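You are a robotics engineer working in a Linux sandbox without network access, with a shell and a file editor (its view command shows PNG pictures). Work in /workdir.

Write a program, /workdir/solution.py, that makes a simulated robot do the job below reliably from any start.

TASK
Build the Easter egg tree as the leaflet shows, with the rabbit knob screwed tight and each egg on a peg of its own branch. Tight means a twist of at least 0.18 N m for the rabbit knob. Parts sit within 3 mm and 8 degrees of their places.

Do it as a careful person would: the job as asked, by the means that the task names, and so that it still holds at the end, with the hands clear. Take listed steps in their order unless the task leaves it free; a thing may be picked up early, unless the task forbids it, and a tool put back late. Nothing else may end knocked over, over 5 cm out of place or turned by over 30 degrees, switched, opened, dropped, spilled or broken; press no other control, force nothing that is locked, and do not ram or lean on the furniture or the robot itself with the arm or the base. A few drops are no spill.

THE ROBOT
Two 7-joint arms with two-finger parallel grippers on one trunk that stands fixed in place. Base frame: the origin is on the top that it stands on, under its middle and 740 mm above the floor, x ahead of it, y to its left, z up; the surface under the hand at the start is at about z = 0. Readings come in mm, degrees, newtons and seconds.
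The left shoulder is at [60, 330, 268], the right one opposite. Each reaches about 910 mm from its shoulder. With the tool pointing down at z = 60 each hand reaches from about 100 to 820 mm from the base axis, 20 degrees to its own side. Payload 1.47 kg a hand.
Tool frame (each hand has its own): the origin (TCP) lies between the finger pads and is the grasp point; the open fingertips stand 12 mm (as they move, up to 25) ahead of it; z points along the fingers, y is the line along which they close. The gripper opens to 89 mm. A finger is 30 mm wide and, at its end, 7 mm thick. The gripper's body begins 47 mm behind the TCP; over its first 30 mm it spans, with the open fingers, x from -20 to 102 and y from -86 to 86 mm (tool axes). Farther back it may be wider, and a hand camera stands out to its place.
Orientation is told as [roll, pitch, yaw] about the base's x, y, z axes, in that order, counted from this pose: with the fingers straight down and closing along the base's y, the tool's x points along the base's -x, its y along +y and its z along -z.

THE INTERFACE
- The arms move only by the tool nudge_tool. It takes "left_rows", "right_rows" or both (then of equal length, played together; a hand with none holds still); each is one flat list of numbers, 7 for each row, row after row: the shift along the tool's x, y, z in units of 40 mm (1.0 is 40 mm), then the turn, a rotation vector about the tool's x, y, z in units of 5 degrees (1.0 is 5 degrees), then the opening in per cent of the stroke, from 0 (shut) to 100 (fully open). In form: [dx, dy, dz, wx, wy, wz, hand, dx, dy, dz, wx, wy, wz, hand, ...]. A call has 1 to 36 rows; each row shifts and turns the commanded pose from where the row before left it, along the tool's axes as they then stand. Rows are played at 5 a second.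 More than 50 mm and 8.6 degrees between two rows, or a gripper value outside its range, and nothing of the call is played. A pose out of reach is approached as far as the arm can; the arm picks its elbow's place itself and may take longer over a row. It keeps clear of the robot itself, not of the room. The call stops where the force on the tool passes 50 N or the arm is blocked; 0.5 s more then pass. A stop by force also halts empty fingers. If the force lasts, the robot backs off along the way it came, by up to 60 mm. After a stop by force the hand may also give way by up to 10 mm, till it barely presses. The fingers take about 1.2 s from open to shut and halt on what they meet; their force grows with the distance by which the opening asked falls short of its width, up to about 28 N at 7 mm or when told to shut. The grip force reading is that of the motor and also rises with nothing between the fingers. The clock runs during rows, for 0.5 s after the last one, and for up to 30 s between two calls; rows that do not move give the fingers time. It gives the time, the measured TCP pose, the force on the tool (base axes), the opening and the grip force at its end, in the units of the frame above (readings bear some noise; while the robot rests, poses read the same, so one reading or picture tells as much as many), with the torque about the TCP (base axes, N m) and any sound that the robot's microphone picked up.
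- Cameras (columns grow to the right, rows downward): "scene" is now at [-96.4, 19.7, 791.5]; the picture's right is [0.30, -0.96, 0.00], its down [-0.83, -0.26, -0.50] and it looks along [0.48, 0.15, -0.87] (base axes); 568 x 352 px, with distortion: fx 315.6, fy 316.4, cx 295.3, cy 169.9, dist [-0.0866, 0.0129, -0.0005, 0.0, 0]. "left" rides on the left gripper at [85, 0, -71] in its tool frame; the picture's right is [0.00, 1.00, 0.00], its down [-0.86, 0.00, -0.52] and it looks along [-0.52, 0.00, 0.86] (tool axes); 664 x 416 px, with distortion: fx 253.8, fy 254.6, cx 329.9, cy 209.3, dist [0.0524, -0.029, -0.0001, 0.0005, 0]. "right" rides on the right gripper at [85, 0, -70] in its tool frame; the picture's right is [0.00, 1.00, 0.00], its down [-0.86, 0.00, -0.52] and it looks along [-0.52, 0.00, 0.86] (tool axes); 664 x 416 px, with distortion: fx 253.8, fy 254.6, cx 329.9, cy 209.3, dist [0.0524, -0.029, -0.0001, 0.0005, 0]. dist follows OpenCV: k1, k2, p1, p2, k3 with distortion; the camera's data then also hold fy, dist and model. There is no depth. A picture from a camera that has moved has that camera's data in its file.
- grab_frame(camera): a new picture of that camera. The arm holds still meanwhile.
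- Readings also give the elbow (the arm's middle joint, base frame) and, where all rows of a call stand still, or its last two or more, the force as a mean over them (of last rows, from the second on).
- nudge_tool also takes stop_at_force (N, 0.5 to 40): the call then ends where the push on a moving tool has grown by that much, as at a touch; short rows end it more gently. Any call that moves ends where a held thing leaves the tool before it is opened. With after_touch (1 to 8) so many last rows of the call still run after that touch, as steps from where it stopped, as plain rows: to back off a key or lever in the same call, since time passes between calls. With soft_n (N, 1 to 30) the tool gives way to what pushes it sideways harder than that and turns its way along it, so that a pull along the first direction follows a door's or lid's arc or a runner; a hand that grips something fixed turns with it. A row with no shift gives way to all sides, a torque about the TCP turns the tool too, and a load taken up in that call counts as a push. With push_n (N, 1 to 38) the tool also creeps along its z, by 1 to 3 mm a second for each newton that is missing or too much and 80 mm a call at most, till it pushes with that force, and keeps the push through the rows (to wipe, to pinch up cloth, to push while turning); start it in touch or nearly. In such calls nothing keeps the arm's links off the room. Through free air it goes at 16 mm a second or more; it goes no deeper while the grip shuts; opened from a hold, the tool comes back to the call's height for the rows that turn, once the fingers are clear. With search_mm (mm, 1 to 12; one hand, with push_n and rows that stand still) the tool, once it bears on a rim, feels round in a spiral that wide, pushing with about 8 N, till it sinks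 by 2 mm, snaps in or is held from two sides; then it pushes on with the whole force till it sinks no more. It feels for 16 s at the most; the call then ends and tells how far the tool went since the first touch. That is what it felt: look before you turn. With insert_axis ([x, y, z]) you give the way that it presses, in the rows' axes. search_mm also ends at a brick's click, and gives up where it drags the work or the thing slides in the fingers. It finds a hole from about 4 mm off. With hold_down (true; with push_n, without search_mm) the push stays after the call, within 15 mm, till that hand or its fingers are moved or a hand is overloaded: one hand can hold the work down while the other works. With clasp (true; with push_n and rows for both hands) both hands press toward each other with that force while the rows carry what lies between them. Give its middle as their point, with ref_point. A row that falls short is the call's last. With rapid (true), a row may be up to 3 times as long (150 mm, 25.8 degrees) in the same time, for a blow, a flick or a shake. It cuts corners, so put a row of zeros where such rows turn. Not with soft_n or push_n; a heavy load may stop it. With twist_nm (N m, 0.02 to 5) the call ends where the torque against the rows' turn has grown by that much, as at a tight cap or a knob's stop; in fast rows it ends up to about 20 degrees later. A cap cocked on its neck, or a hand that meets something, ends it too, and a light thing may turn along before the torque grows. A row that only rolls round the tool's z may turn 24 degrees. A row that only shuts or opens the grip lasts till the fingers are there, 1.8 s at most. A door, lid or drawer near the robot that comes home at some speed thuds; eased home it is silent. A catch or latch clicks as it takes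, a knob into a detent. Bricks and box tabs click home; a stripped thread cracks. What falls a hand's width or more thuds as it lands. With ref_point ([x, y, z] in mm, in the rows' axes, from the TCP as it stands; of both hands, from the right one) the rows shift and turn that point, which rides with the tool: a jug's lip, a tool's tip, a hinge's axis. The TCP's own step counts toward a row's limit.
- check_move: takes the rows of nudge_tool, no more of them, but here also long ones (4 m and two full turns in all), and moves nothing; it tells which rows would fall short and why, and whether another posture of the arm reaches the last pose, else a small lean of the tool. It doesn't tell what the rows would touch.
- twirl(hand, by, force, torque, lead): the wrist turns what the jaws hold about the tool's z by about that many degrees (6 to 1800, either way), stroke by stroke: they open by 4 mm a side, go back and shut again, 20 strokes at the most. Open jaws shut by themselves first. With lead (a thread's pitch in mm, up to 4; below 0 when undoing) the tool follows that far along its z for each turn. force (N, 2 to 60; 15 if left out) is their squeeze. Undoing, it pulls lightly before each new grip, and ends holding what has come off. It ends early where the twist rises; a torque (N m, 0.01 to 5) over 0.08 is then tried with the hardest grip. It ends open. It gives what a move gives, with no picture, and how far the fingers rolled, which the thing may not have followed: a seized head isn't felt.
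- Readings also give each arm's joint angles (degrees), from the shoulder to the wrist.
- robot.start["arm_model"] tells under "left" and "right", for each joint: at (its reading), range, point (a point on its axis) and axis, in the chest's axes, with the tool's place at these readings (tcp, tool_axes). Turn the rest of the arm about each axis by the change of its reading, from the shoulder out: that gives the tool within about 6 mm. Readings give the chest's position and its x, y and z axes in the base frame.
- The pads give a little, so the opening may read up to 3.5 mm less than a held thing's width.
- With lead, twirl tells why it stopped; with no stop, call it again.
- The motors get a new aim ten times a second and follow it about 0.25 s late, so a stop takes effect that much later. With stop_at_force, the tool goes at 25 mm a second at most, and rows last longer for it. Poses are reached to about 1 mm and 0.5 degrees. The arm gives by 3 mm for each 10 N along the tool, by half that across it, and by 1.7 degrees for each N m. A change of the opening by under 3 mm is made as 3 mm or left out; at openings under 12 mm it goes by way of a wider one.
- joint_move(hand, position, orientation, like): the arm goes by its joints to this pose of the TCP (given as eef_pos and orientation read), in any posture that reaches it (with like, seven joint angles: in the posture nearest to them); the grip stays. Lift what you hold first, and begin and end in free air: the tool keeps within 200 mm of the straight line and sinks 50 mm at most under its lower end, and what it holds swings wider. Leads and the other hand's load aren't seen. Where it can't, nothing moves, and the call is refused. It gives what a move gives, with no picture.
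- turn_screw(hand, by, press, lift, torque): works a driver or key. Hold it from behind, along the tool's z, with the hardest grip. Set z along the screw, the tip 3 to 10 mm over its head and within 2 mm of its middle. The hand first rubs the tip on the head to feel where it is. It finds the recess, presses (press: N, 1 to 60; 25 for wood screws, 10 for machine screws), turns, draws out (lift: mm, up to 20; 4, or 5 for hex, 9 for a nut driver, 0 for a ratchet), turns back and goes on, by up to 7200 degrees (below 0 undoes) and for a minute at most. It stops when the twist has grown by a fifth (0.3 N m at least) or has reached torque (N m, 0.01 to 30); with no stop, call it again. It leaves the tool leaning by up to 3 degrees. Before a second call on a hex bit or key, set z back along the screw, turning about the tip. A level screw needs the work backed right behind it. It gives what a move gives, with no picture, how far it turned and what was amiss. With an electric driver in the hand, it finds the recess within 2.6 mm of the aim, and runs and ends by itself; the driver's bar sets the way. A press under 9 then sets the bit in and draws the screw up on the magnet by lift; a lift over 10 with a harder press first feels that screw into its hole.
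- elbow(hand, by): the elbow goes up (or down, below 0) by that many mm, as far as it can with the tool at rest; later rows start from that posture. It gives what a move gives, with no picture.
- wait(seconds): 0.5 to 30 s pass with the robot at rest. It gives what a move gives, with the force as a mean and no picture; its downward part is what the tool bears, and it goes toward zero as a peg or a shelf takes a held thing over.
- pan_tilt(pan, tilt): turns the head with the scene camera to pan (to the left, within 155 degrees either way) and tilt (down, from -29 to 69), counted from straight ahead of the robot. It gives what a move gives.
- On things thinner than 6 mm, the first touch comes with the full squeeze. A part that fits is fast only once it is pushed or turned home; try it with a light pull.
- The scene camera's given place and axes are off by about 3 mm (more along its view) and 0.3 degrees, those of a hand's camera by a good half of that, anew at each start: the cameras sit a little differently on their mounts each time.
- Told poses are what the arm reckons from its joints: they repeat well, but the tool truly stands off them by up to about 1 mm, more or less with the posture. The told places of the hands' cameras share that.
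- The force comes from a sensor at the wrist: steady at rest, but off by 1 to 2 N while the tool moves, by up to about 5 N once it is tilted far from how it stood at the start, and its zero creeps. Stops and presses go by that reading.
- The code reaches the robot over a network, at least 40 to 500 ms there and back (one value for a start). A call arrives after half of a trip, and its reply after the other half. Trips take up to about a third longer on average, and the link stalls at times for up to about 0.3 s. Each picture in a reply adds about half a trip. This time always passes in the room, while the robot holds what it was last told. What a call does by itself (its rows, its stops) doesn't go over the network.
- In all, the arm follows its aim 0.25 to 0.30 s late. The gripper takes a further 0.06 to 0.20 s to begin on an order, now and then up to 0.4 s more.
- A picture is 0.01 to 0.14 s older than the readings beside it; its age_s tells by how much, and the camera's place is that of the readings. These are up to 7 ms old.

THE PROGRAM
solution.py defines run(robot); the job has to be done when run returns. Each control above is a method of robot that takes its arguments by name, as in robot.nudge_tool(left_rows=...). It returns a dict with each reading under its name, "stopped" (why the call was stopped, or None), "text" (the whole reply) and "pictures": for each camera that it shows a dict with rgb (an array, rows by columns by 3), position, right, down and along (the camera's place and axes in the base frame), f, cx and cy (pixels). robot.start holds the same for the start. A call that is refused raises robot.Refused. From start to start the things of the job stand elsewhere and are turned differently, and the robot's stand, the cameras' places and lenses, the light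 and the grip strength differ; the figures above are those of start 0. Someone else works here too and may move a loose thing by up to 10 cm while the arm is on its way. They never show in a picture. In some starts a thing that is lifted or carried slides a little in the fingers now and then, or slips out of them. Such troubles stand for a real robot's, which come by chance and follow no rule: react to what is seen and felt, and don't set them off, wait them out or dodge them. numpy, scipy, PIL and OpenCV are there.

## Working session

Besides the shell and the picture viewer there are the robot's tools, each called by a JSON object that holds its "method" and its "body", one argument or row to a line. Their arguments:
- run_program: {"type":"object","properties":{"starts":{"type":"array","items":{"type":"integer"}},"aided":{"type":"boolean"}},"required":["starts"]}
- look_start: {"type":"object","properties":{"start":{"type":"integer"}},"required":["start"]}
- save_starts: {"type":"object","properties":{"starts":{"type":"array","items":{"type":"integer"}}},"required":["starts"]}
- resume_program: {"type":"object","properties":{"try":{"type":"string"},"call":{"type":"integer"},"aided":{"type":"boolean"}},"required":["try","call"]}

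Start 0 reads:
t: 0.0
left_eef_pos: [352.8, 170.1, 356.6]
left_orientation: [0.0, 0.0, 0.0]
left_force: [0.0, 0.0, 0.0]
left_moment: [0.0, 0.0, 0.0]
left_gripper_width: 88.8
left_grasp_force: 0.2
left_joint angles: [61.4, -31.1, -23.6, 121.7, -12.0, 87.3, -138.6]
left_elbow: [26.0, 437.1, 544.3]
right_eef_pos: [422.1, -188.5, 310.5]
right_orientation: [0.0, 0.0, 0.1]
right_force: [0.0, 0.0, 0.0]
right_moment: [0.0, 0.0, 0.0]
right_gripper_width: 88.8
right_grasp_force: 0.0
right_joint angles: [82.3, -29.5, -48.5, 120.3, -22.0, 80.9, -138.7]
right_elbow: [83.9, -448.1, 540.0]
chest position: [-0.1, 0.1, 268.0]
chest axes: [[1.0, 0.0, 0.0], [0.0, 1.0, 0.0], [0.0, 0.0, 1.0]]
head pan, tilt: [17.2, 60.1]
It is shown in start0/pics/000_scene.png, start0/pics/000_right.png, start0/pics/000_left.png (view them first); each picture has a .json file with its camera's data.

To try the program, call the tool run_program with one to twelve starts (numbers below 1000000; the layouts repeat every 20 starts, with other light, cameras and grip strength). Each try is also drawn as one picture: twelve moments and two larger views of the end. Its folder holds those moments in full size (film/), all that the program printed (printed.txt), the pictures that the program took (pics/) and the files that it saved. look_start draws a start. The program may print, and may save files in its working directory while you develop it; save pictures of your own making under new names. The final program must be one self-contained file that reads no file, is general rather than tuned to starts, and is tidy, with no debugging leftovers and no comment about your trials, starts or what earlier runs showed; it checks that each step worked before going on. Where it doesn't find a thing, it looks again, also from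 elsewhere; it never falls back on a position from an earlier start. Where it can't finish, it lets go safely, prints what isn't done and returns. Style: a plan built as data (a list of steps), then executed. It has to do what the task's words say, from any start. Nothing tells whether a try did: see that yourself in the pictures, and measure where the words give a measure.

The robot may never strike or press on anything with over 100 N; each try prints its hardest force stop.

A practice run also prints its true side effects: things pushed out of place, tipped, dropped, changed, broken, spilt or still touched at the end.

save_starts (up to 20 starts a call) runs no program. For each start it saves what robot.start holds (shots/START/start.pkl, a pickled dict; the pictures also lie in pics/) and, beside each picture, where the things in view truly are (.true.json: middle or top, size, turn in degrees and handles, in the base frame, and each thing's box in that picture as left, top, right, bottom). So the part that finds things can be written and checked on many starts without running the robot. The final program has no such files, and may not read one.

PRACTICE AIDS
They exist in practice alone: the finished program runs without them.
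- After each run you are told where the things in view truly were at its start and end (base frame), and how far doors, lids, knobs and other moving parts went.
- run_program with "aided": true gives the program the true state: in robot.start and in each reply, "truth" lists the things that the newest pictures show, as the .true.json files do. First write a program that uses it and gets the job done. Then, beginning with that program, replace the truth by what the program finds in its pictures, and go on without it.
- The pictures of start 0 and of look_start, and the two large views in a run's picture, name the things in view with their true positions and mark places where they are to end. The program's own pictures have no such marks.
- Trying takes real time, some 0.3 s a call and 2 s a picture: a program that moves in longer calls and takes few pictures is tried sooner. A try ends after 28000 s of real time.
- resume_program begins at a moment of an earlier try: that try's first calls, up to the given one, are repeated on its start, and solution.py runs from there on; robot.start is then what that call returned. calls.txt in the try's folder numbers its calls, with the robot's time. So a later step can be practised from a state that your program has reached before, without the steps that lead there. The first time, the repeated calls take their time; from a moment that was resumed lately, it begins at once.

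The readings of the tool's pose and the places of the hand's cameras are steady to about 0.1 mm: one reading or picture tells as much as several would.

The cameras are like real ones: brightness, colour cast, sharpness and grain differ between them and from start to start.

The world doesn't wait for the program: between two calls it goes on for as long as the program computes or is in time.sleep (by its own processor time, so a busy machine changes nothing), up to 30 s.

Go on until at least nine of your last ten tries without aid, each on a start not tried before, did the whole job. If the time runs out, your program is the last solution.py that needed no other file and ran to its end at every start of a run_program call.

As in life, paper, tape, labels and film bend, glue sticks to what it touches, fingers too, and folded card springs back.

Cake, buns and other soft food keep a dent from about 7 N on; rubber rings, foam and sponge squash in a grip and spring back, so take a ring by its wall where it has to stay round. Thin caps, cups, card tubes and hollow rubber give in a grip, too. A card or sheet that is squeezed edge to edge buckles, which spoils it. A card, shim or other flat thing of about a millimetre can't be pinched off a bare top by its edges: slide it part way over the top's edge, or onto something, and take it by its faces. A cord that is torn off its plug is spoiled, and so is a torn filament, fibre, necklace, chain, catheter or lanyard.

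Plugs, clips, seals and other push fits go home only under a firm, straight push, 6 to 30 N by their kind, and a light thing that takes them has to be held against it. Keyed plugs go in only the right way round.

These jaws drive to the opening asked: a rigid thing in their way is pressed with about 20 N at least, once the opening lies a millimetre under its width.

```bash
cd /workdir; ls -laR . | head -50; cat start0/pics/*.json; nproc; free -g; python3 -c "import cv2, numpy, scipy; print(cv2.__version__, numpy.__version__, scipy.__version__)"
```

```text
.:
total 16
drwxr-xr-x  4 agent agent 4096 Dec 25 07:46 .
drwxr-xr-x 22 root  root  4096 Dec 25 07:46 ..
drwxr-xr-x  2 agent agent 4096 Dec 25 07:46 pics
drwxr-xr-x  3 agent agent 4096 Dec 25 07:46 start0

./pics:
total 8
drwxr-xr-x 2 agent agent 4096 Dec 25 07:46 .
drwxr-xr-x 4 agent agent 4096 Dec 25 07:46 ..

./start0:
total 12
drwxr-xr-x 3 agent agent 4096 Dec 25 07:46 .
drwxr-xr-x 4 agent agent 4096 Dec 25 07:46 ..
drwxr-xr-x 2 agent agent 4096 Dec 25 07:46 pics

./start0/pics:
total 1076
drwxr-xr-x 2 agent agent   4096 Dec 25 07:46 .
drwxr-xr-x 3 agent agent   4096 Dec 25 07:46 ..
-rw-r--r-- 1 agent agent    271 Jan  1  1970 000_left.json
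-rw-r--r-- 1 agent agent 398665 Jan  1  1970 000_left.png
-rw-r--r-- 1 agent agent    273 Jan  1  1970 000_right.json
-rw-r--r-- 1 agent agent 389833 Jan  1  1970 000_right.png
-rw-r--r-- 1 agent agent    270 Jan  1  1970 000_scene.json
-rw-r--r-- 1 agent agent 282807 Jan  1  1970 000_scene.png
{"position": [266.9, 170.3, 427.5], "right": [0.003, 1.0, -0.0008], "down": [0.8562, -0.0022, 0.5167], "along": [0.5167, -0.0022, -0.8562], "f": 253.8, "cx": 329.9, "cy": 209.3, "fy": 254.6, "dist": [0.0524, -0.029, -0.0001, 0.0005, 0], "model": "radial", "age_s": 0.088}{"position": [336.2, -189.0, 381.5], "right": [0.0019, 1.0, -0.0015], "down": [0.8558, -0.0008, 0.5173], "along": [0.5173, -0.0024, -0.8558], "f": 253.8, "cx": 329.9, "cy": 209.3, "fy": 254.6, "dist": [0.0524, -0.029, -0.0001, 0.0005, 0], "model": "radial", "age_s": 0.067}{"position": [-96.4, 19.7, 791.5], "right": [0.2953, -0.9554, 0.0], "down": [-0.8279, -0.2559, -0.4991], "along": [0.4769, 0.1474, -0.8665], "f": 315.6, "cx": 295.3, "cy": 169.9, "fy": 316.4, "dist": [-0.0866, 0.0129, -0.0005, 0.0, 0], "model": "radial", "age_s": 0.078}2
               total        used        free      shared  buff/cache   available
Mem:               3           0           3           0           0           3
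Swap:              0           0           0
4.12.0 2.3.5 1.16.1
```

View /workdir/start0/pics/000_scene.png

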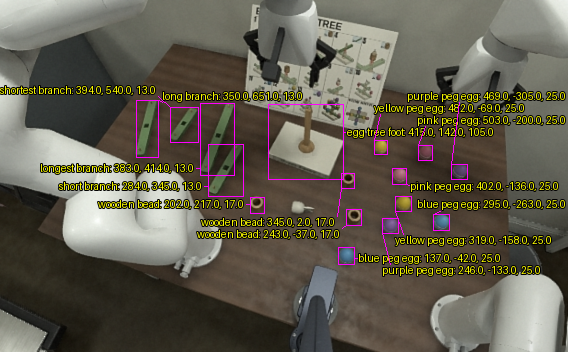

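View /workdir/start0/pics/000_right.png

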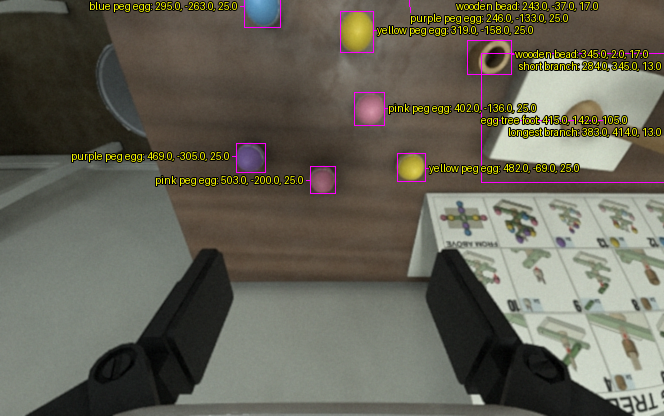

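View /workdir/start0/pics/000_left.png

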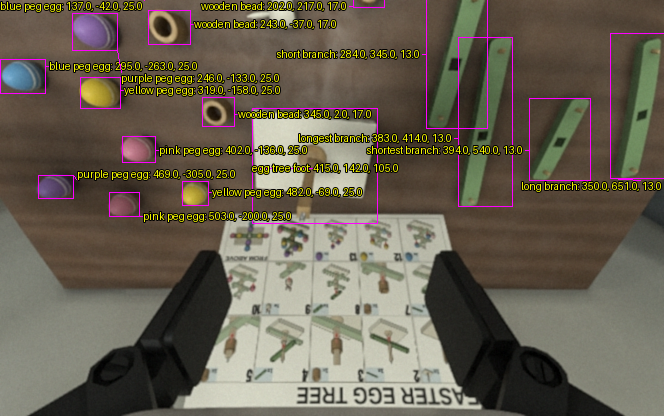

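{"method": "save_starts", "body": {
  "starts": [0,1,2,3,4,5,6,7,8,9]
}}

```text
shots/0: start.pkl, pics/000_scene.true.json, pics/000_right.true.json, pics/000_left.true.json
shots/1: start.pkl, pics/000_scene.true.json, pics/000_right.true.json, pics/000_left.true.json
shots/2: start.pkl, pics/000_scene.true.json, pics/000_right.true.json, pics/000_left.true.json
shots/3: start.pkl, pics/000_scene.true.json, pics/000_right.true.json, pics/000_left.true.json
shots/4: start.pkl, pics/000_scene.true.json, pics/000_right.true.json, pics/000_left.true.json
shots/5: start.pkl, pics/000_scene.true.json, pics/000_right.true.json, pics/000_left.true.json
shots/6: start.pkl, pics/000_scene.true.json, pics/000_right.true.json, pics/000_left.true.json
shots/7: start.pkl, pics/000_scene.true.json, pics/000_right.true.json, pics/000_left.true.json
shots/8: start.pkl, pics/000_scene.true.json, pics/000_right.true.json, pics/000_left.true.json
shots/9: start.pkl, pics/000_scene.true.json, pics/000_right.true.json, pics/000_left.true.json
```

```bash
cd /workdir; ls -R shots/0; cat shots/0/pics/000_scene.true.json; echo; python3 -c "
import pickle
s=pickle.load(open('shots/0/start.pkl','rb'))
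for k,v in s.items():
    if k=='pictures':
        for c,p in v.items(): print(c,{a:(b if a!='rgb' else b.shape) for a,b in p.items()})
    else: print(k,':',v)
"
```

```text
shots/0:
pics
start.pkl

shots/0/pics:
000_left.json
000_left.png
000_left.true.json
000_right.json
000_right.png
000_right.true.json
000_scene.json
000_scene.png
000_scene.true.json
{"time_s": 0.0, "things": [{"name": "egg tree foot", "centre": [415.0, 142.0, 105.0], "size": [190.0, 130.0, 209.0], "yaw": -96.0, "tilt": 0, "foot_top_z": [0.0, 209.0], "box": [268, 104, 343, 179]}, {"name": "longest branch", "centre": [383.0, 414.0, 13.0], "size": [260.0, 28.0, 25.0], "yaw": 7.0, "tilt": 0, "foot_top_z": [0.0, 25.0], "box": [200, 103, 234, 175]}, {"name": "wooden bead", "centre": [345.0, 2.0, 17.0], "size": [34.0, 32.0, 34.0], "yaw": 91.0, "tilt": 0, "foot_top_z": [0.0, 34.0], "box": [341, 173, 354, 188]}, {"name": "pink peg egg", "centre": [402.0, -136.0, 25.0], "size": [38.0, 38.0, 50.0], "yaw": -86.0, "tilt": 0, "foot_top_z": [0.0, 50.0], "box": [392, 168, 406, 184]}, {"name": "pink peg egg", "centre": [503.0, -200.0, 25.0], "size": [38.0, 38.0, 50.0], "yaw": -98.0, "tilt": 0, "foot_top_z": [0.0, 50.0], "box": [418, 145, 432, 160]}, {"name": "long branch", "centre": [350.0, 651.0, 13.0], "size": [218.0, 28.0, 25.0], "yaw": -160.0, "tilt": 0, "foot_top_z": [0.0, 25.0], "box": [136, 100, 158, 157]}, {"name": "wooden bead", "centre": [243.0, -37.0, 17.0], "size": [34.0, 32.0, 34.0], "yaw": 82.0, "tilt": 0, "foot_top_z": [0.0, 34.0], "box": [346, 209, 361, 225]}, {"name": "blue peg egg", "centre": [295.0, -263.0, 25.0], "size": [38.0, 38.0, 50.0], "yaw": 132.0, "tilt": 0, "foot_top_z": [0.0, 50.0], "box": [433, 214, 449, 230]}, {"name": "blue peg egg", "centre": [137.0, -42.0, 25.0], "size": [38.0, 38.0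, 50.0], "yaw": -175.0, "tilt": 0, "foot_top_z": [0.0, 50.0], "box": [338, 247, 354, 264]}, {"name": "short branch", "centre": [284.0, 345.0, 13.0], "size": [170.0, 28.0, 25.0], "yaw": -4.0, "tilt": 0, "foot_top_z": [0.0, 25.0], "box": [208, 144, 243, 196]}, {"name": "wooden bead", "centre": [202.0, 217.0, 17.0], "size": [34.0, 32.0, 34.0], "yaw": 77.0, "tilt": 0, "foot_top_z": [0.0, 34.0], "box": [250, 197, 264, 213]}, {"name": "yellow peg egg", "centre": [319.0, -158.0, 25.0], "size": [38.0, 38.0, 50.0], "yaw": 175.0, "tilt": 0, "foot_top_z": [0.0, 50.0], "box": [395, 196, 411, 211]}, {"name": "yellow peg egg", "centre": [482.0, -69.0, 25.0], "size": [38.0, 38.0, 50.0], "yaw": 48.0, "tilt": 0, "foot_top_z": [0.0, 50.0], "box": [374, 140, 387, 154]}, {"name": "shortest branch", "centre": [394.0, 540.0, 13.0], "size": [130.0, 28.0, 25.0], "yaw": 177.0, "tilt": 0, "foot_top_z": [0.0, 25.0], "box": [170, 107, 198, 142]}, {"name": "purple peg egg", "centre": [246.0, -133.0, 25.0], "size": [38.0, 38.0, 50.0], "yaw": -177.0, "tilt": 0, "foot_top_z": [0.0, 50.0], "box": [382, 218, 398, 233]}, {"name": "purple peg egg", "centre": [469.0, -305.0, 25.0], "size": [38.0, 38.0, 50.0], "yaw": 152.0, "tilt": 0, "foot_top_z": [0.0, 50.0], "box": [451, 164, 467, 179]}]}
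stopped : None
text : t: 0.0
left_eef_pos: [352.8, 170.1, 356.6]
left_orientation: [0.0, 0.0, 0.0]
left_force: [0.0, 0.0, 0.0]
left_moment: [0.0, 0.0, 0.0]
left_gripper_width: 88.8
left_grasp_force: 0.2
left_joint angles: [61.4, -31.1, -23.6, 121.7, -12.0, 87.3, -138.6]
left_elbow: [26.0, 437.1, 544.3]
right_eef_pos: [422.1, -188.5, 310.5]
right_orientation: [0.0, 0.0, 0.1]
right_force: [0.0, 0.0, 0.0]
right_moment: [0.0, 0.0, 0.0]
right_gripper_width: 88.8
right_grasp_force: 0.0
right_joint angles: [82.3, -29.5, -48.5, 120.3, -22.0, 80.9, -138.7]
right_elbow: [83.9, -448.1, 540.0]
chest position: [-0.1, 0.1, 268.0]
chest axes: [[1.0, 0.0, 0.0], [0.0, 1.0, 0.0], [0.0, 0.0, 1.0]]
head pan, tilt: [17.2, 60.1]
t : 0.0
left_eef_pos : [352.8, 170.1, 356.6]
left_orientation : [0.0, 0.0, 0.0]
left_force : [0.0, 0.0, 0.0]
left_moment : [0.0, 0.0, 0.0]
left_gripper_width : 88.8
left_grasp_force : 0.2
left_joint angles : [61.4, -31.1, -23.6, 121.7, -12.0, 87.3, -138.6]
left_elbow : [26.0, 437.1, 544.3]
right_eef_pos : [422.1, -188.5, 310.5]
right_orientation : [0.0, 0.0, 0.1]
right_force : [0.0, 0.0, 0.0]
right_moment : [0.0, 0.0, 0.0]
right_gripper_width : 88.8
right_grasp_force : 0.0
right_joint angles : [82.3, -29.5, -48.5, 120.3, -22.0, 80.9, -138.7]
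right_elbow : [83.9, -448.1, 540.0]
chest position : [-0.1, 0.1, 268.0]
chest axes : [[1.0, 0.0, 0.0], [0.0, 1.0, 0.0], [0.0, 0.0, 1.0]]
head pan, tilt : [17.2, 60.1]
scene {'position': array([-96.4,  19.7, 791.5]), 'right': array([ 0.2953, -0.9554,  0.    ]), 'down': array([-0.8279, -0.2559, -0.4991]), 'along': array([ 0.4769,  0.1474, -0.8665]), 'f': 315.6, 'cx': 295.3, 'cy': 169.9, 'fy': 316.4, 'dist': array([-0.0866,  0.0129, -0.0005,  0.    ,  0.    ]), 'model': 'radial', 'age_s': 0.078, 'rgb': (352, 568, 3)}
right {'position': array([ 336.2, -189. ,  381.5]), 'right': array([ 0.0019,  1.    , -0.0015]), 'down': array([ 8.558e-01, -8.000e-04,  5.173e-01]), 'along': array([ 0.5173, -0.0024, -0.8558]), 'f': 253.8, 'cx': 329.9, 'cy': 209.3, 'fy': 254.6, 'dist': array([ 0.0524, -0.029 , -0.0001,  0.0005,  0.    ]), 'model': 'radial', 'age_s': 0.067, 'rgb': (416, 664, 3)}
left {'position': array([266.9, 170.3, 427.5]), 'right': array([ 3.e-03,  1.e+00, -8.e-04]), 'down': array([ 0.8562, -0.0022,  0.5167]), 'along': array([ 0.5167, -0.0022, -0.8562]), 'f': 253.8, 'cx': 329.9, 'cy': 209.3, 'fy': 254.6, 'dist': array([ 0.0524, -0.029 , -0.0001,  0.0005,  0.    ]), 'model': 'radial', 'age_s': 0.088, 'rgb': (416, 664, 3)}
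arm_model : {'left': {'at': [61.36, -31.12, -23.65, 121.69, -11.99, 87.31, -138.61], 'range': [[-175.0, 175.0], [-116.0, 118.0], [-175.0, 175.0], [-3.0, 181.0], [-175.0, 175.0], [-95.0, 178.0], [-175.0, 175.0]], 'point': [[60.0, 330.0, 0.0], [60.0, 330.0, 0.0], [-12.6, 462.9, 250.9], [25.6, 436.9, 275.7], [295.6, 220.4, 335.4], [295.6, 220.4, 335.4], [352.7, 170.2, 238.4]], 'axis': [[0.0, 0.0, -1.0], [0.8776, 0.4794, 0.0], [0.2478, -0.4536, -0.8561], [0.6393, 0.7405, -0.2073], [-0.7496, 0.6603, 0.0468], [0.661, 0.7504, 0.0002], [-0.0002, 0.0, 1.0]], 'slides': [False, False, False, False, False, False, False], 'tcp': [352.7, 170.2, 88.6], 'tool_axes': [[-1.0, -0.0002, -0.0002], [-0.0002, 1.0, 0.0], [0.0002, 0.0, -1.0]]}, 'right': {'at': [82.27, -29.5, -48.46, 120.29, -21.96, 80.95, -138.66], 'range': [[-175.0, 175.0], [-116.0, 118.0], [-175.0, 175.0], [-3.0, 181.0], [-175.0, 175.0], [-95.0, 178.0], [-175.0, 175.0]], 'point': [[60.0, -330.0, 0.0], [60.0, -330.0, 0.0], [40.6, -473.0, 255.1], [83.6, -448.2, 272.2], [365.0, -238.8, 289.4], [365.0, -238.8, 289.4], [422.0, -188.6, 192.5]], 'axis': [[0.0, 0.0, 1.0], [-0.9909, 0.1346, 0.0], [-0.0663, -0.4879, 0.8704], [-0.5695, 0.7348, 0.3685], [0.7409, 0.653, -0.157], [-0.6613, 0.7501, -0.0009], [0.0008, -0.0004, -1.0]], 'slides': [False, False, False, False, False, False, False], 'tcp': [422.2, -188.6, 42.7], 'tool_axes': [[-1.0, -0.001, -0.0008], [-0.001, 1.0, -0.0004], [0.0008, -0.0004, -1.0]]}}
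```

{"method": "save_starts", "body": {
  "starts": [10,11,12,13,14,15,16,17,18,19]
}}

```text
shots/10: start.pkl, pics/000_scene.true.json, pics/000_right.true.json, pics/000_left.true.json
shots/11: start.pkl, pics/000_scene.true.json, pics/000_right.true.json, pics/000_left.true.json
shots/12: start.pkl, pics/000_scene.true.json, pics/000_right.true.json, pics/000_left.true.json
shots/13: start.pkl, pics/000_scene.true.json, pics/000_right.true.json, pics/000_left.true.json
shots/14: start.pkl, pics/000_scene.true.json, pics/000_right.true.json, pics/000_left.true.json
shots/15: start.pkl, pics/000_scene.true.json, pics/000_right.true.json, pics/000_left.true.json
shots/16: start.pkl, pics/000_scene.true.json, pics/000_right.true.json, pics/000_left.true.json
shots/17: start.pkl, pics/000_scene.true.json, pics/000_right.true.json, pics/000_left.true.json
shots/18: start.pkl, pics/000_scene.true.json, pics/000_right.true.json, pics/000_left.true.json
shots/19: start.pkl, pics/000_scene.true.json, pics/000_right.true.json, pics/000_left.true.json
```

```bash
cd /workdir; python3 -c "
import pickle,json,glob
for i in range(20):
    s=pickle.load(open(f'shots/{i}/start.pkl','rb'))
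    T={}
    for c in ['scene','left','right']:
        for t in json.load(open(f'shots/{i}/pics/000_{c}.true.json'))['things']:
            T[(t['name'],tuple(t['centre']))]=t
    print('---',i,s['left_eef_pos'],s['right_eef_pos'],s['head pan, tilt'], s['pictures']['scene']['position'], s['pictures']['scene']['rgb'].shape,s['pictures']['left']['rgb'].shape, s['pictures']['left']['f'])
    print('; '.join(f\"{t['name'].replace(' peg egg','').replace(' branch','').replace('wooden ','')} {int(t['centre'][0])},{int(t['centre'][1])} y{int(t['yaw'])}\" + (f\" {t['size']}\" if 'foot' in t['name'] or 'knob' in t['name'] or 'leaf' in t['name'] else '') for k,t in sorted(T.items())))
"
python3 -c "
from PIL import Image
ims=[Image.open(f'/workdir/shots/{i}/pics/000_scene.png') for i in range(20)]
for k in range(2):
    W=Image.new('RGB',(568*3,352*4))
    for j,im in enumerate(ims[k*10:k*10+10]): W.paste(im,((j%3)*568,(j//3)*352))
    W.save(f'/workdir/pics/sheet{k}.png')
"
```

```text
--- 0 [352.8, 170.1, 356.6] [422.1, -188.5, 310.5] [17.2, 60.1] [-96.4  19.7 791.5] (352, 568, 3) (416, 664, 3) 253.8
blue 137,-42 y-175; blue 295,-263 y132; egg tree foot 415,142 y-96 [190.0, 130.0, 209.0]; long 350,651 y-160; longest 383,414 y7; pink 402,-136 y-86; pink 503,-200 y-98; purple 246,-133 y-177; purple 469,-305 y152; short 284,345 y-4; shortest 394,540 y177; bead 202,217 y77; bead 243,-37 y82; bead 345,2 y91; yellow 319,-158 y175; yellow 482,-69 y48
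--- 1 [462.7, -15.1, 252.2] [407.4, -493.6, 286.0] [-4.4, 57.2] [-90.4  -5.3 794.9] (352, 568, 3) (416, 664, 3) 253.8
blue 237,-578 y40; blue 494,-235 y113; egg tree foot 399,-111 y12 [190.0, 130.0, 209.0]; long 252,326 y-82; longest 401,122 y-4; pink 405,-527 y-154; pink 411,-430 y-127; purple 295,-480 y5; purple 487,-322 y176; short 410,40 y-179; shortest 413,215 y-4; bead 209,-86 y-98; bead 226,-419 y-95; bead 384,-339 y-132; yellow 240,-179 y-53; yellow 623,-438 y75
--- 2 [378.7, 100.0, 292.3] [368.4, -280.3, 323.6] [11.6, 62.6] [-97.7  12.7 788.5] (352, 568, 3) (416, 664, 3) 253.8
blue 181,-316 y-95; blue 445,-309 y-88; egg tree foot 329,10 y-90 [190.0, 130.0, 209.0]; long 436,422 y-4; longest 280,266 y-2; pink 329,-325 y124; pink 410,-136 y0; purple 129,-93 y-162; purple 606,-315 y-154; short 312,163 y9; shortest 212,419 y95; bead 121,-211 y147; bead 186,76 y-134; bead 266,-393 y71; yellow 220,-39 y15; yellow 521,-259 y-37
--- 3 [422.9, 188.0, 271.8] [361.5, -150.6, 310.9] [5.3, 62.8] [-96.9   5.9 788.4] (352, 568, 3) (416, 664, 3) 253.8
blue 115,-184 y121; blue 414,125 y175; egg tree foot 282,106 y94 [190.0, 130.0, 209.0]; long 415,502 y161; longest 389,312 y0; pink 220,-151 y-4; pink 434,-119 y-157; purple 121,-101 y-152; purple 414,37 y126; short 393,253 y-8; shortest 279,387 y-23; bead 315,-87 y-93; bead 359,-371 y47; bead 448,-318 y115; yellow 370,-273 y175; yellow 493,-56 y88
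--- 4 [441.0, 140.2, 260.3] [398.5, -235.3, 291.8] [7.4, 57.1] [-90.6   9.  795. ] (352, 568, 3) (416, 664, 3) 253.8
blue 437,-110 y-120; blue 465,-360 y-24; egg tree foot 412,98 y42 [190.0, 130.0, 209.0]; long 474,457 y11; longest 341,311 y0; pink 211,-161 y-177; pink 563,-215 y130; purple 336,-294 y-44; purple 337,-84 y-125; short 356,249 y-1; shortest 363,376 y-3; bead 411,-280 y-178; bead 478,-202 y81; bead 514,-302 y-3; yellow 256,-243 y-61; yellow 256,134 y111
--- 5 [450.7, 103.7, 255.2] [380.5, -263.0, 331.0] [-4.6, 58.3] [-91.7  -5.5 793.5] (352, 568, 3) (416, 664, 3) 253.8
blue 166,-216 y-112; blue 364,-275 y115; egg tree foot 391,117 y-71 [190.0, 130.0, 209.0]; long 372,437 y-162; longest 389,262 y0; pink 303,-133 y24; pink 368,-209 y2; purple 445,-299 y-10; purple 579,-351 y-123; short 241,68 y-102; shortest 434,318 y-168; bead 279,-58 y-95; bead 309,-382 y-91; bead 355,-40 y18; yellow 273,-199 y94; yellow 381,-476 y142
--- 6 [378.4, 101.2, 344.4] [374.6, -272.5, 309.6] [4.1, 61.7] [-95.6   4.7 789.6] (352, 568, 3) (416, 664, 3) 253.8
blue 482,-193 y-82; blue 560,-253 y24; egg tree foot 374,71 y-81 [190.0, 130.0, 209.0]; long 410,483 y170; longest 394,310 y-1; pink 356,-156 y85; pink 455,-331 y-23; purple 205,-206 y-69; purple 559,-319 y108; short 162,182 y144; shortest 372,388 y-173; bead 236,66 y51; bead 316,-244 y-176; bead 488,-24 y-98; yellow 417,-249 y-131; yellow 464,-93 y46
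--- 7 [427.9, 176.3, 274.8] [445.6, -126.2, 266.7] [-0.2, 57.8] [-9.090e+01 -2.000e-01  7.941e+02] (352, 568, 3) (416, 664, 3) 253.8
blue 220,-179 y-61; blue 610,-354 y-2; egg tree foot 375,107 y-81 [190.0, 130.0, 209.0]; long 547,393 y172; longest 315,308 y1; pink 233,-39 y172; pink 292,-78 y-102; purple 222,-309 y44; purple 620,-202 y154; short 412,252 y-1; shortest 498,487 y-9; bead 380,-79 y-123; bead 500,139 y169; bead 506,-349 y-174; yellow 384,-242 y105; yellow 385,-176 y7
--- 8 [350.4, 174.3, 353.3] [451.0, -103.3, 283.5] [11.2, 60.8] [-95.6  12.7 790.7] (352, 568, 3) (416, 664, 3) 253.8
blue 141,16 y165; blue 461,106 y153; egg tree foot 262,208 y169 [190.0, 130.0, 209.0]; long 183,480 y38; longest 502,405 y-2; pink 380,-87 y-144; pink 416,-177 y-109; purple 353,-252 y179; purple 430,-260 y-92; short 401,324 y1; shortest 461,478 y-24; bead 245,-181 y28; bead 359,5 y179; bead 622,-258 y121; yellow 243,-77 y136; yellow 579,-109 y28
--- 9 [455.1, -84.1, 284.0] [433.6, -329.9, 283.6] [1.3, 62.7] [-96.5   1.5 788.4] (352, 568, 3) (416, 664, 3) 253.8
blue 150,-71 y46; blue 261,-175 y94; egg tree foot 350,-34 y-89 [190.0, 130.0, 209.0]; long 475,408 y-35; longest 316,200 y5; pink 335,-215 y126; pink 499,-315 y131; purple 159,-333 y-158; purple 360,-338 y77; short 166,49 y28; shortest 429,270 y176; bead 228,-279 y27; bead 432,-247 y-162; bead 462,-415 y102; yellow 232,-86 y54; yellow 382,-432 y71
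--- 10 [460.7, 41.9, 229.2] [383.3, -259.1, 313.6] [8.5, 65.4] [-100.5    8.8  785.6] (352, 568, 3) (416, 664, 3) 253.8
blue 238,-428 y124; blue 418,-414 y120; egg tree foot 323,-6 y-89 [190.0, 130.0, 209.0]; long 321,482 y107; longest 282,257 y-2; pink 115,-124 y-93; pink 255,-357 y51; purple 292,-198 y-77; purple 380,-314 y21; short 353,180 y0; shortest 384,312 y0; bead 43,-181 y10; bead 115,-14 y162; bead 432,-244 y-4; yellow 357,-174 y-53; yellow 436,-103 y-20
--- 11 [418.6, 195.8, 318.2] [436.0, -156.1, 268.9] [20.1, 61.2] [-98.7  22.4 790.2] (352, 568, 3) (416, 664, 3) 253.8
blue 173,-116 y-107; blue 486,28 y175; egg tree foot 228,157 y-47 [190.0, 130.0, 209.0]; long 273,619 y-56; longest 430,421 y2; pink 189,-190 y-151; pink 435,-103 y121; purple 322,-45 y-9; purple 413,-302 y155; short 293,366 y-2; shortest 350,480 y5; bead 179,-51 y29; bead 385,-32 y-167; bead 418,69 y-78; yellow 426,167 y-69; yellow 527,-190 y79
--- 12 [462.4, -25.7, 313.2] [457.4, -477.4, 353.9] [-11.7, 57.8] [-92.4 -14.  794.1] (352, 568, 3) (416, 664, 3) 253.8
blue 178,-231 y56; blue 533,-410 y56; egg tree foot 388,-130 y-92 [190.0, 130.0, 209.0]; long 372,333 y112; longest 415,127 y0; pink 230,-111 y-147; pink 395,-297 y146; purple 413,-571 y-139; purple 499,-114 y-155; short 346,61 y2; shortest 398,191 y-5; bead 248,-268 y-85; bead 390,-497 y-6; bead 510,-581 y90; yellow 495,-316 y-4; yellow 504,-520 y52
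--- 13 [506.4, 32.7, 258.1] [465.8, -467.0, 340.7] [4.5, 63.7] [-97.9   4.9 787.4] (352, 568, 3) (416, 664, 3) 253.8
blue 458,-442 y48; blue 472,-67 y10; egg tree foot 339,-15 y-102 [190.0, 130.0, 209.0]; long 520,483 y144; longest 433,275 y-180; pink 319,-456 y-101; pink 355,-204 y91; purple 440,-208 y164; rabbit knob 68,-196 y15 [32.0, 32.0, 59.0]; short 284,204 y163; shortest 450,207 y-1; bead 364,-268 y-108; bead 455,-303 y-105; bead 646,-306 y91; yellow 205,-235 y163; yellow 354,-352 y4
--- 14 [445.3, 126.3, 262.1] [440.1, -250.4, 260.6] [14.2, 60.4] [-95.9  16.3 791.1] (352, 568, 3) (416, 664, 3) 253.8
blue 302,-373 y49; blue 567,-222 y58; egg tree foot 324,116 y-13 [190.0, 130.0, 209.0]; long 179,456 y12; longest 345,331 y-9; pink 225,-358 y-84; pink 429,-68 y-134; purple 190,-170 y89; purple 386,-215 y141; short 241,258 y177; shortest 328,627 y88; bead 262,-155 y-22; bead 332,-14 y-100; bead 480,-237 y-30; yellow 180,-38 y-132; yellow 296,-299 y131
--- 15 [425.9, 181.3, 273.5] [415.9, -203.4, 310.7] [7.4, 61.6] [-95.7   8.4 789.7] (352, 568, 3) (416, 664, 3) 253.8
blue 232,-135 y4; blue 521,-302 y40; egg tree foot 305,89 y-9 [190.0, 130.0, 209.0]; long 198,512 y-171; longest 423,312 y-2; pink 446,-149 y-92; pink 475,-39 y152; purple 357,-408 y-121; purple 374,-339 y164; short 367,228 y-180; shortest 420,370 y5; bead 168,-221 y-10; bead 315,-134 y-82; bead 458,63 y125; yellow 325,-50 y-71; yellow 579,-233 y36
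--- 16 [496.9, -25.4, 298.1] [186.7, -709.5, 287.7] [-16.6, 58.9] [-94.9 -19.3 792.8] (352, 568, 3) (416, 664, 3) 253.8
blue 331,-468 y-53; blue 403,-396 y72; egg tree foot 383,-145 y-92 [190.0, 130.0, 209.0]; long 551,261 y15; longest 298,144 y0; pink 230,-177 y115; pink 256,-350 y28; purple 392,-551 y46; purple 588,-529 y29; short 380,70 y9; shortest 430,-2 y-13; bead 200,-462 y-134; bead 341,-286 y-174; bead 493,-360 y119; yellow 467,-581 y42; yellow 468,-293 y55
--- 17 [381.7, 88.9, 330.9] [517.4, -315.5, 266.7] [15.2, 58.4] [-94.   18.  793.4] (352, 568, 3) (416, 664, 3) 253.8
blue 420,-205 y-6; blue 430,-128 y102; egg tree foot 416,85 y-66 [190.0, 130.0, 209.0]; long 274,477 y-165; longest 490,329 y178; pink 269,-61 y-166; pink 433,-282 y105; purple 313,-383 y-180; purple 494,-141 y71; short 193,226 y-68; shortest 489,470 y89; bead 133,-237 y76; bead 259,-166 y-21; bead 503,-311 y124; yellow 483,-210 y162; yellow 578,-254 y-128
--- 18 [388.7, -49.6, 331.6] [384.2, -512.8, 282.7] [-18.1, 59.2] [-95.8 -21.1 792.5] (352, 568, 3) (416, 664, 3) 253.8
blue 217,-370 y33; blue 360,-275 y-76; egg tree foot 408,-123 y-89 [190.0, 130.0, 209.0]; long 378,201 y-20; longest 318,100 y-178; pink 338,-441 y-171; pink 453,-535 y-77; purple 179,-196 y-92; purple 261,-543 y-67; short 359,35 y-8; shortest 432,314 y170; bead 254,-114 y-119; bead 298,-182 y116; bead 414,-618 y176; yellow 278,-280 y118; yellow 343,-358 y179
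--- 19 [427.5, 177.8, 259.8] [469.5, -277.9, 259.4] [9.8, 59.3] [-93.6  11.5 792.4] (352, 568, 3) (416, 664, 3) 253.8
blue 210,-129 y138; blue 672,-202 y13; egg tree foot 379,60 y-90 [190.0, 130.0, 209.0]; long 388,427 y-161; longest 414,521 y1; pink 216,-228 y21; pink 306,-236 y-39; purple 299,-99 y-1; purple 603,-244 y-2; short 382,214 y-162; shortest 315,303 y162; bead 208,163 y-126; bead 339,-318 y-73; bead 493,-188 y135; yellow 455,-289 y59; yellow 488,111 y-36
```

View /workdir/pics/sheet0.png

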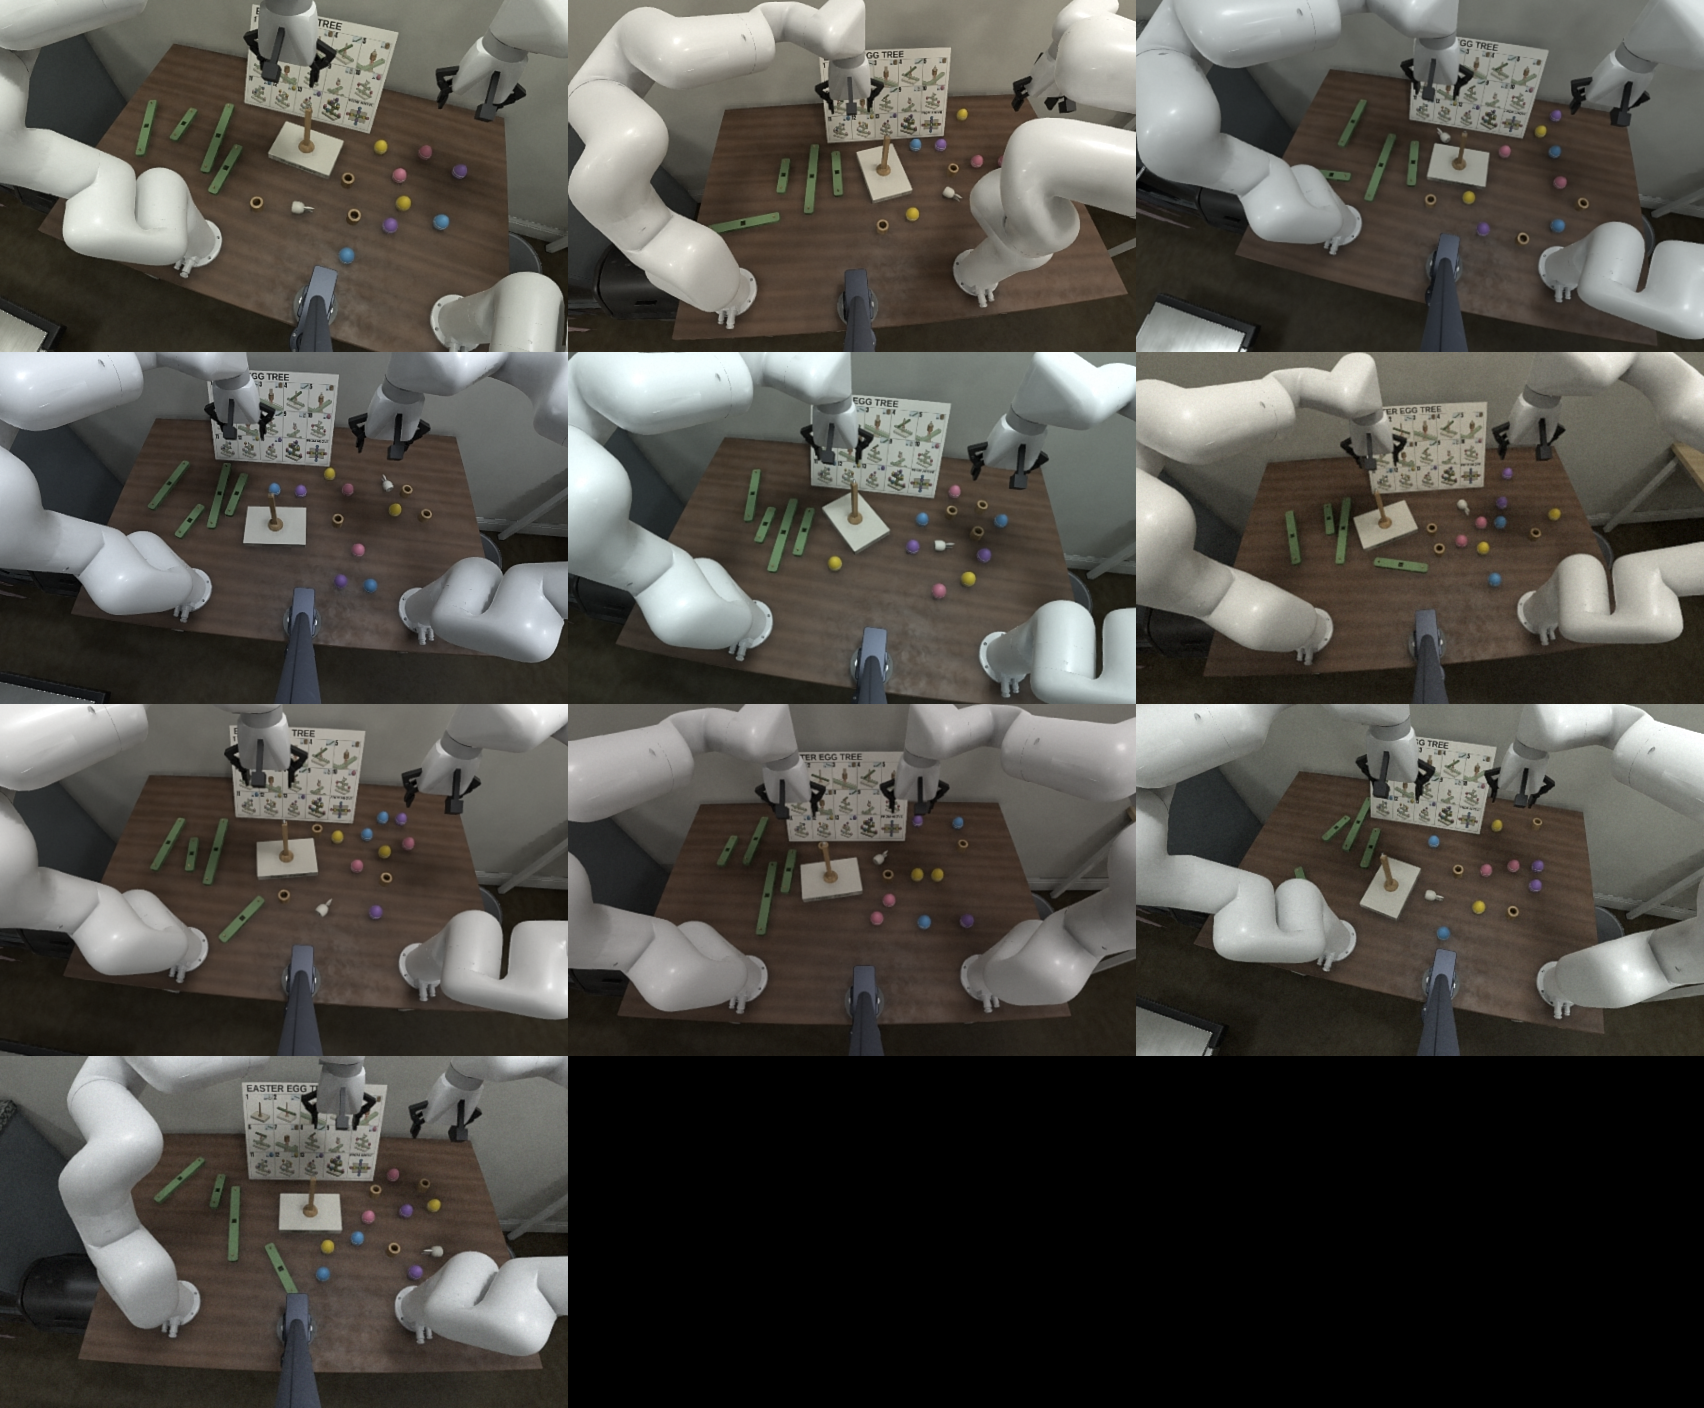

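View /workdir/pics/sheet1.png

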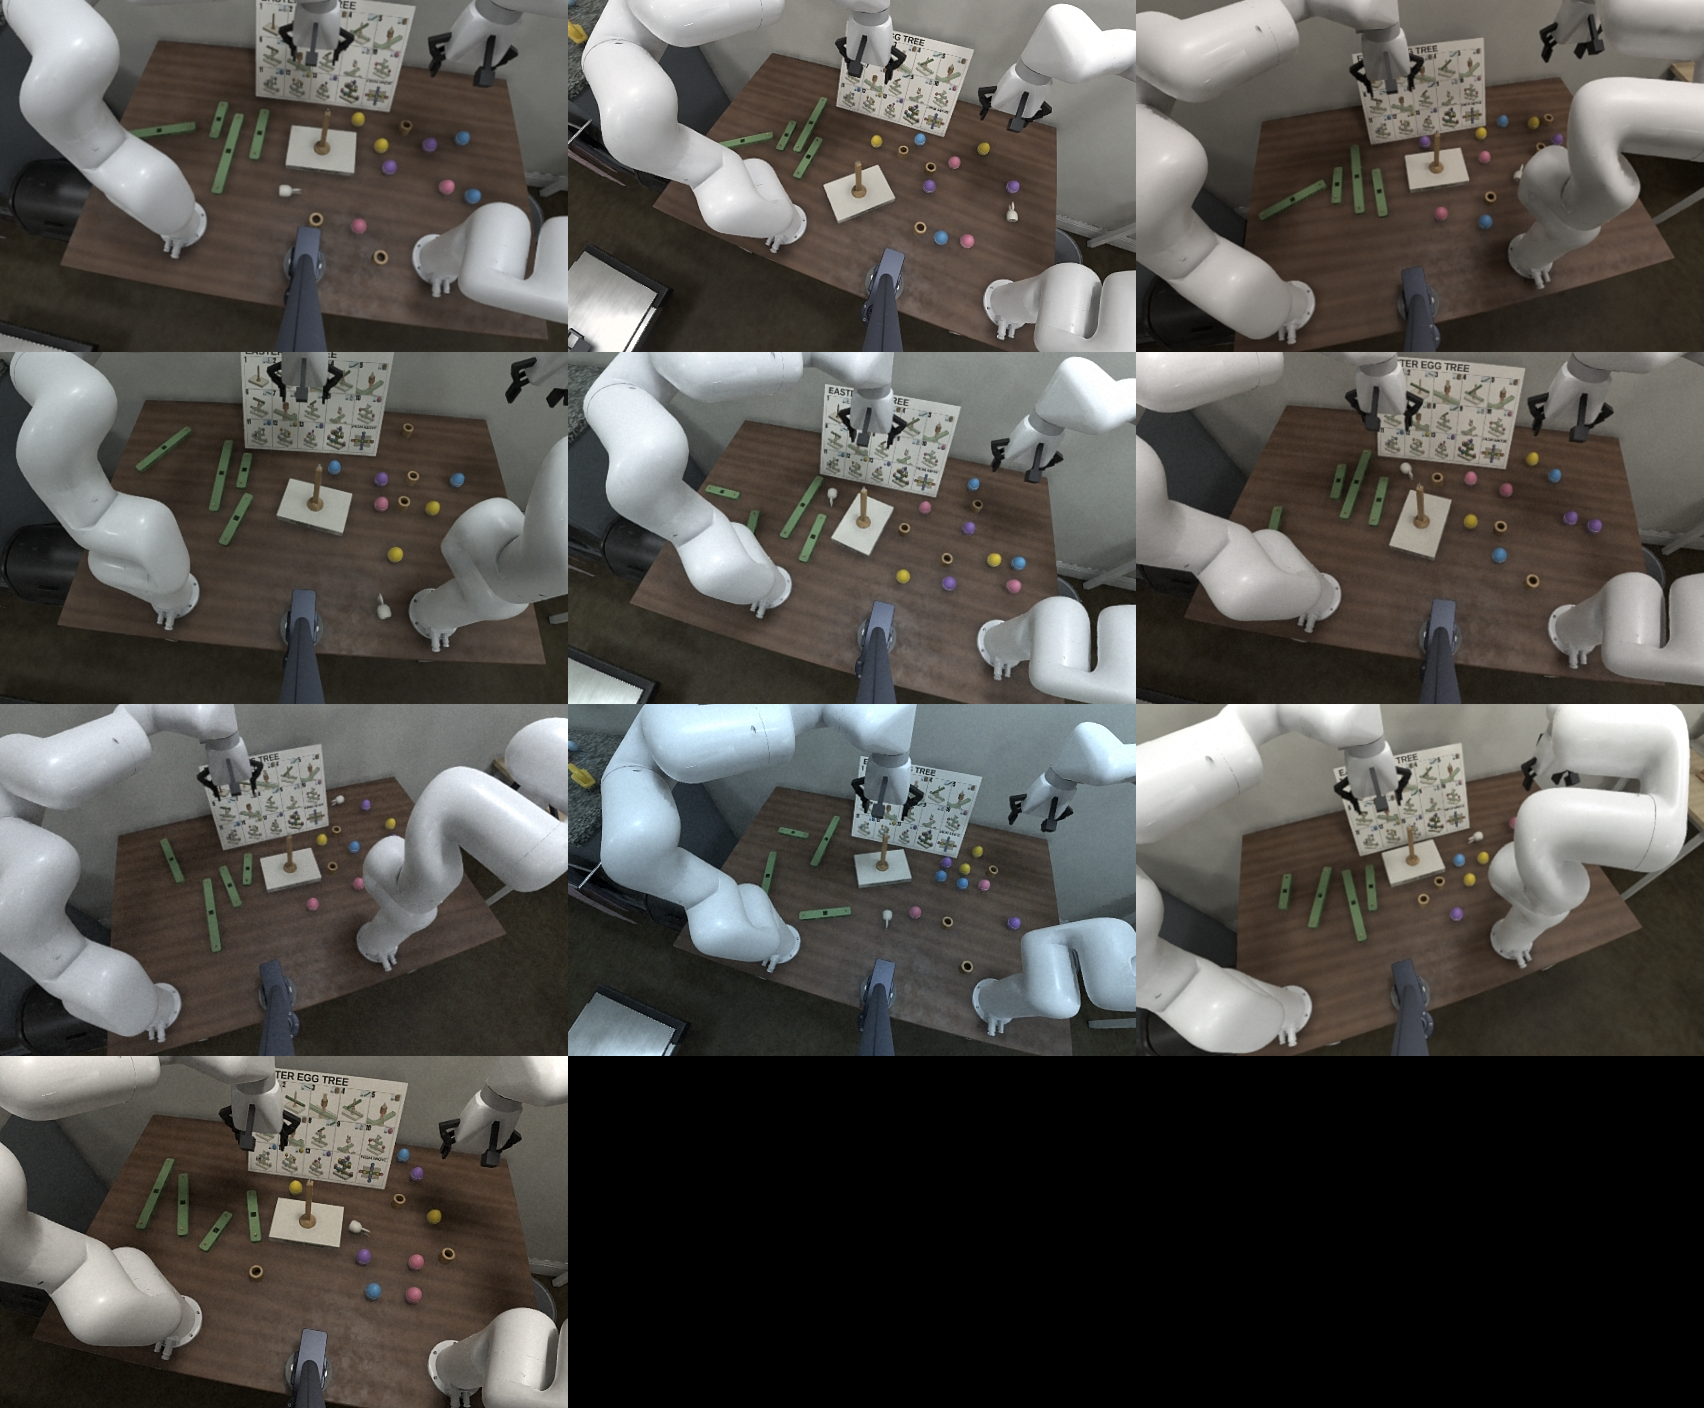

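{"method": "look_start", "body": {
  "start": 13
}}

```text
t: 0.0
left_eef_pos: [506.4, 32.7, 258.1]
left_orientation: [0.0, 0.0, 0.0]
left_force: [0.0, 0.0, 0.0]
left_moment: [0.0, 0.0, 0.0]
left_gripper_width: 88.8
left_grasp_force: 0.1
left_joint angles: [6.1, 13.5, 31.0, 97.3, -7.3, 71.2, -141.2]
left_elbow: [169.2, 290.8, 541.8]
right_eef_pos: [465.8, -467.0, 340.7]
right_orientation: [-0.1, -0.1, 0.0]
right_force: [0.0, 0.0, 0.0]
right_moment: [0.0, 0.0, 0.0]
right_gripper_width: 88.8
right_grasp_force: 0.1
right_joint angles: [-65.6, -13.7, 41.3, 108.9, 9.1, 81.4, 153.4]
right_elbow: [79.0, -287.0, 562.1]
chest position: [-0.0, -0.0, 268.1]
chest axes: [[1.0, 0.0, 0.0], [0.0, 1.0, 0.0], [0.0, 0.0, 1.0]]
head pan, tilt: [4.5, 63.7]
pictures: runs/003_start13/pics/000_scene.png, runs/003_start13/pics/000_right.png, runs/003_start13/pics/000_left.png
```

View /workdir/runs/003_start13/pics/000_scene.png

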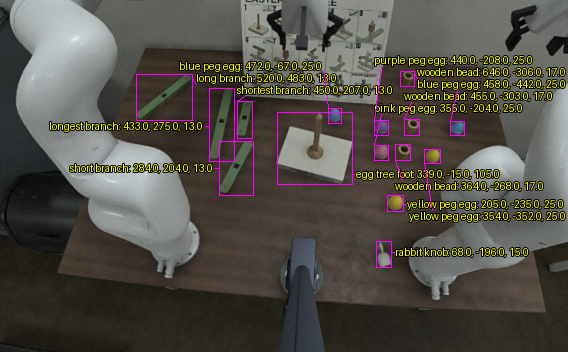

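```bash
cd /workdir; python3 -c "
from PIL import Image
ims=[Image.open(f'/workdir/shots/{i}/pics/000_left.png').rotate(180) for i in (1,3,10,13,4,19)]
W=Image.new('RGB',(664*2,416*3))
for j,im in enumerate(ims): W.paste(im,((j%2)*664,(j//2)*416))
W.save('/workdir/pics/a.png')
"; grep -h -o '{"name": "rabbit[^}]*}' shots/*/pics/*.true.json; cat shots/*/pics/*.true.json | grep -o '"name": "[a-z ]*"' | sort | uniq -c
```

```text
{"name": "rabbit knob", "centre": [68.0, -196.0, 15.0], "size": [32.0, 32.0, 59.0], "yaw": 15.0, "tilt": 92, "foot_top_z": [-2.0, 33.0]}
{"name": "rabbit knob", "centre": [68.0, -196.0, 15.0], "size": [32.0, 32.0, 59.0], "yaw": 15.0, "tilt": 92, "foot_top_z": [-2.0, 33.0]}
{"name": "rabbit knob", "centre": [68.0, -196.0, 15.0], "size": [32.0, 32.0, 59.0], "yaw": 15.0, "tilt": 92, "foot_top_z": [-2.0, 33.0], "box": [376, 241, 391, 267]}
    120 "name": "blue peg egg"
     60 "name": "egg tree foot"
     60 "name": "long branch"
     60 "name": "longest branch"
    120 "name": "pink peg egg"
    117 "name": "purple peg egg"
      3 "name": "rabbit knob"
     60 "name": "short branch"
     60 "name": "shortest branch"
    180 "name": "wooden bead"
    120 "name": "yellow peg egg"
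```

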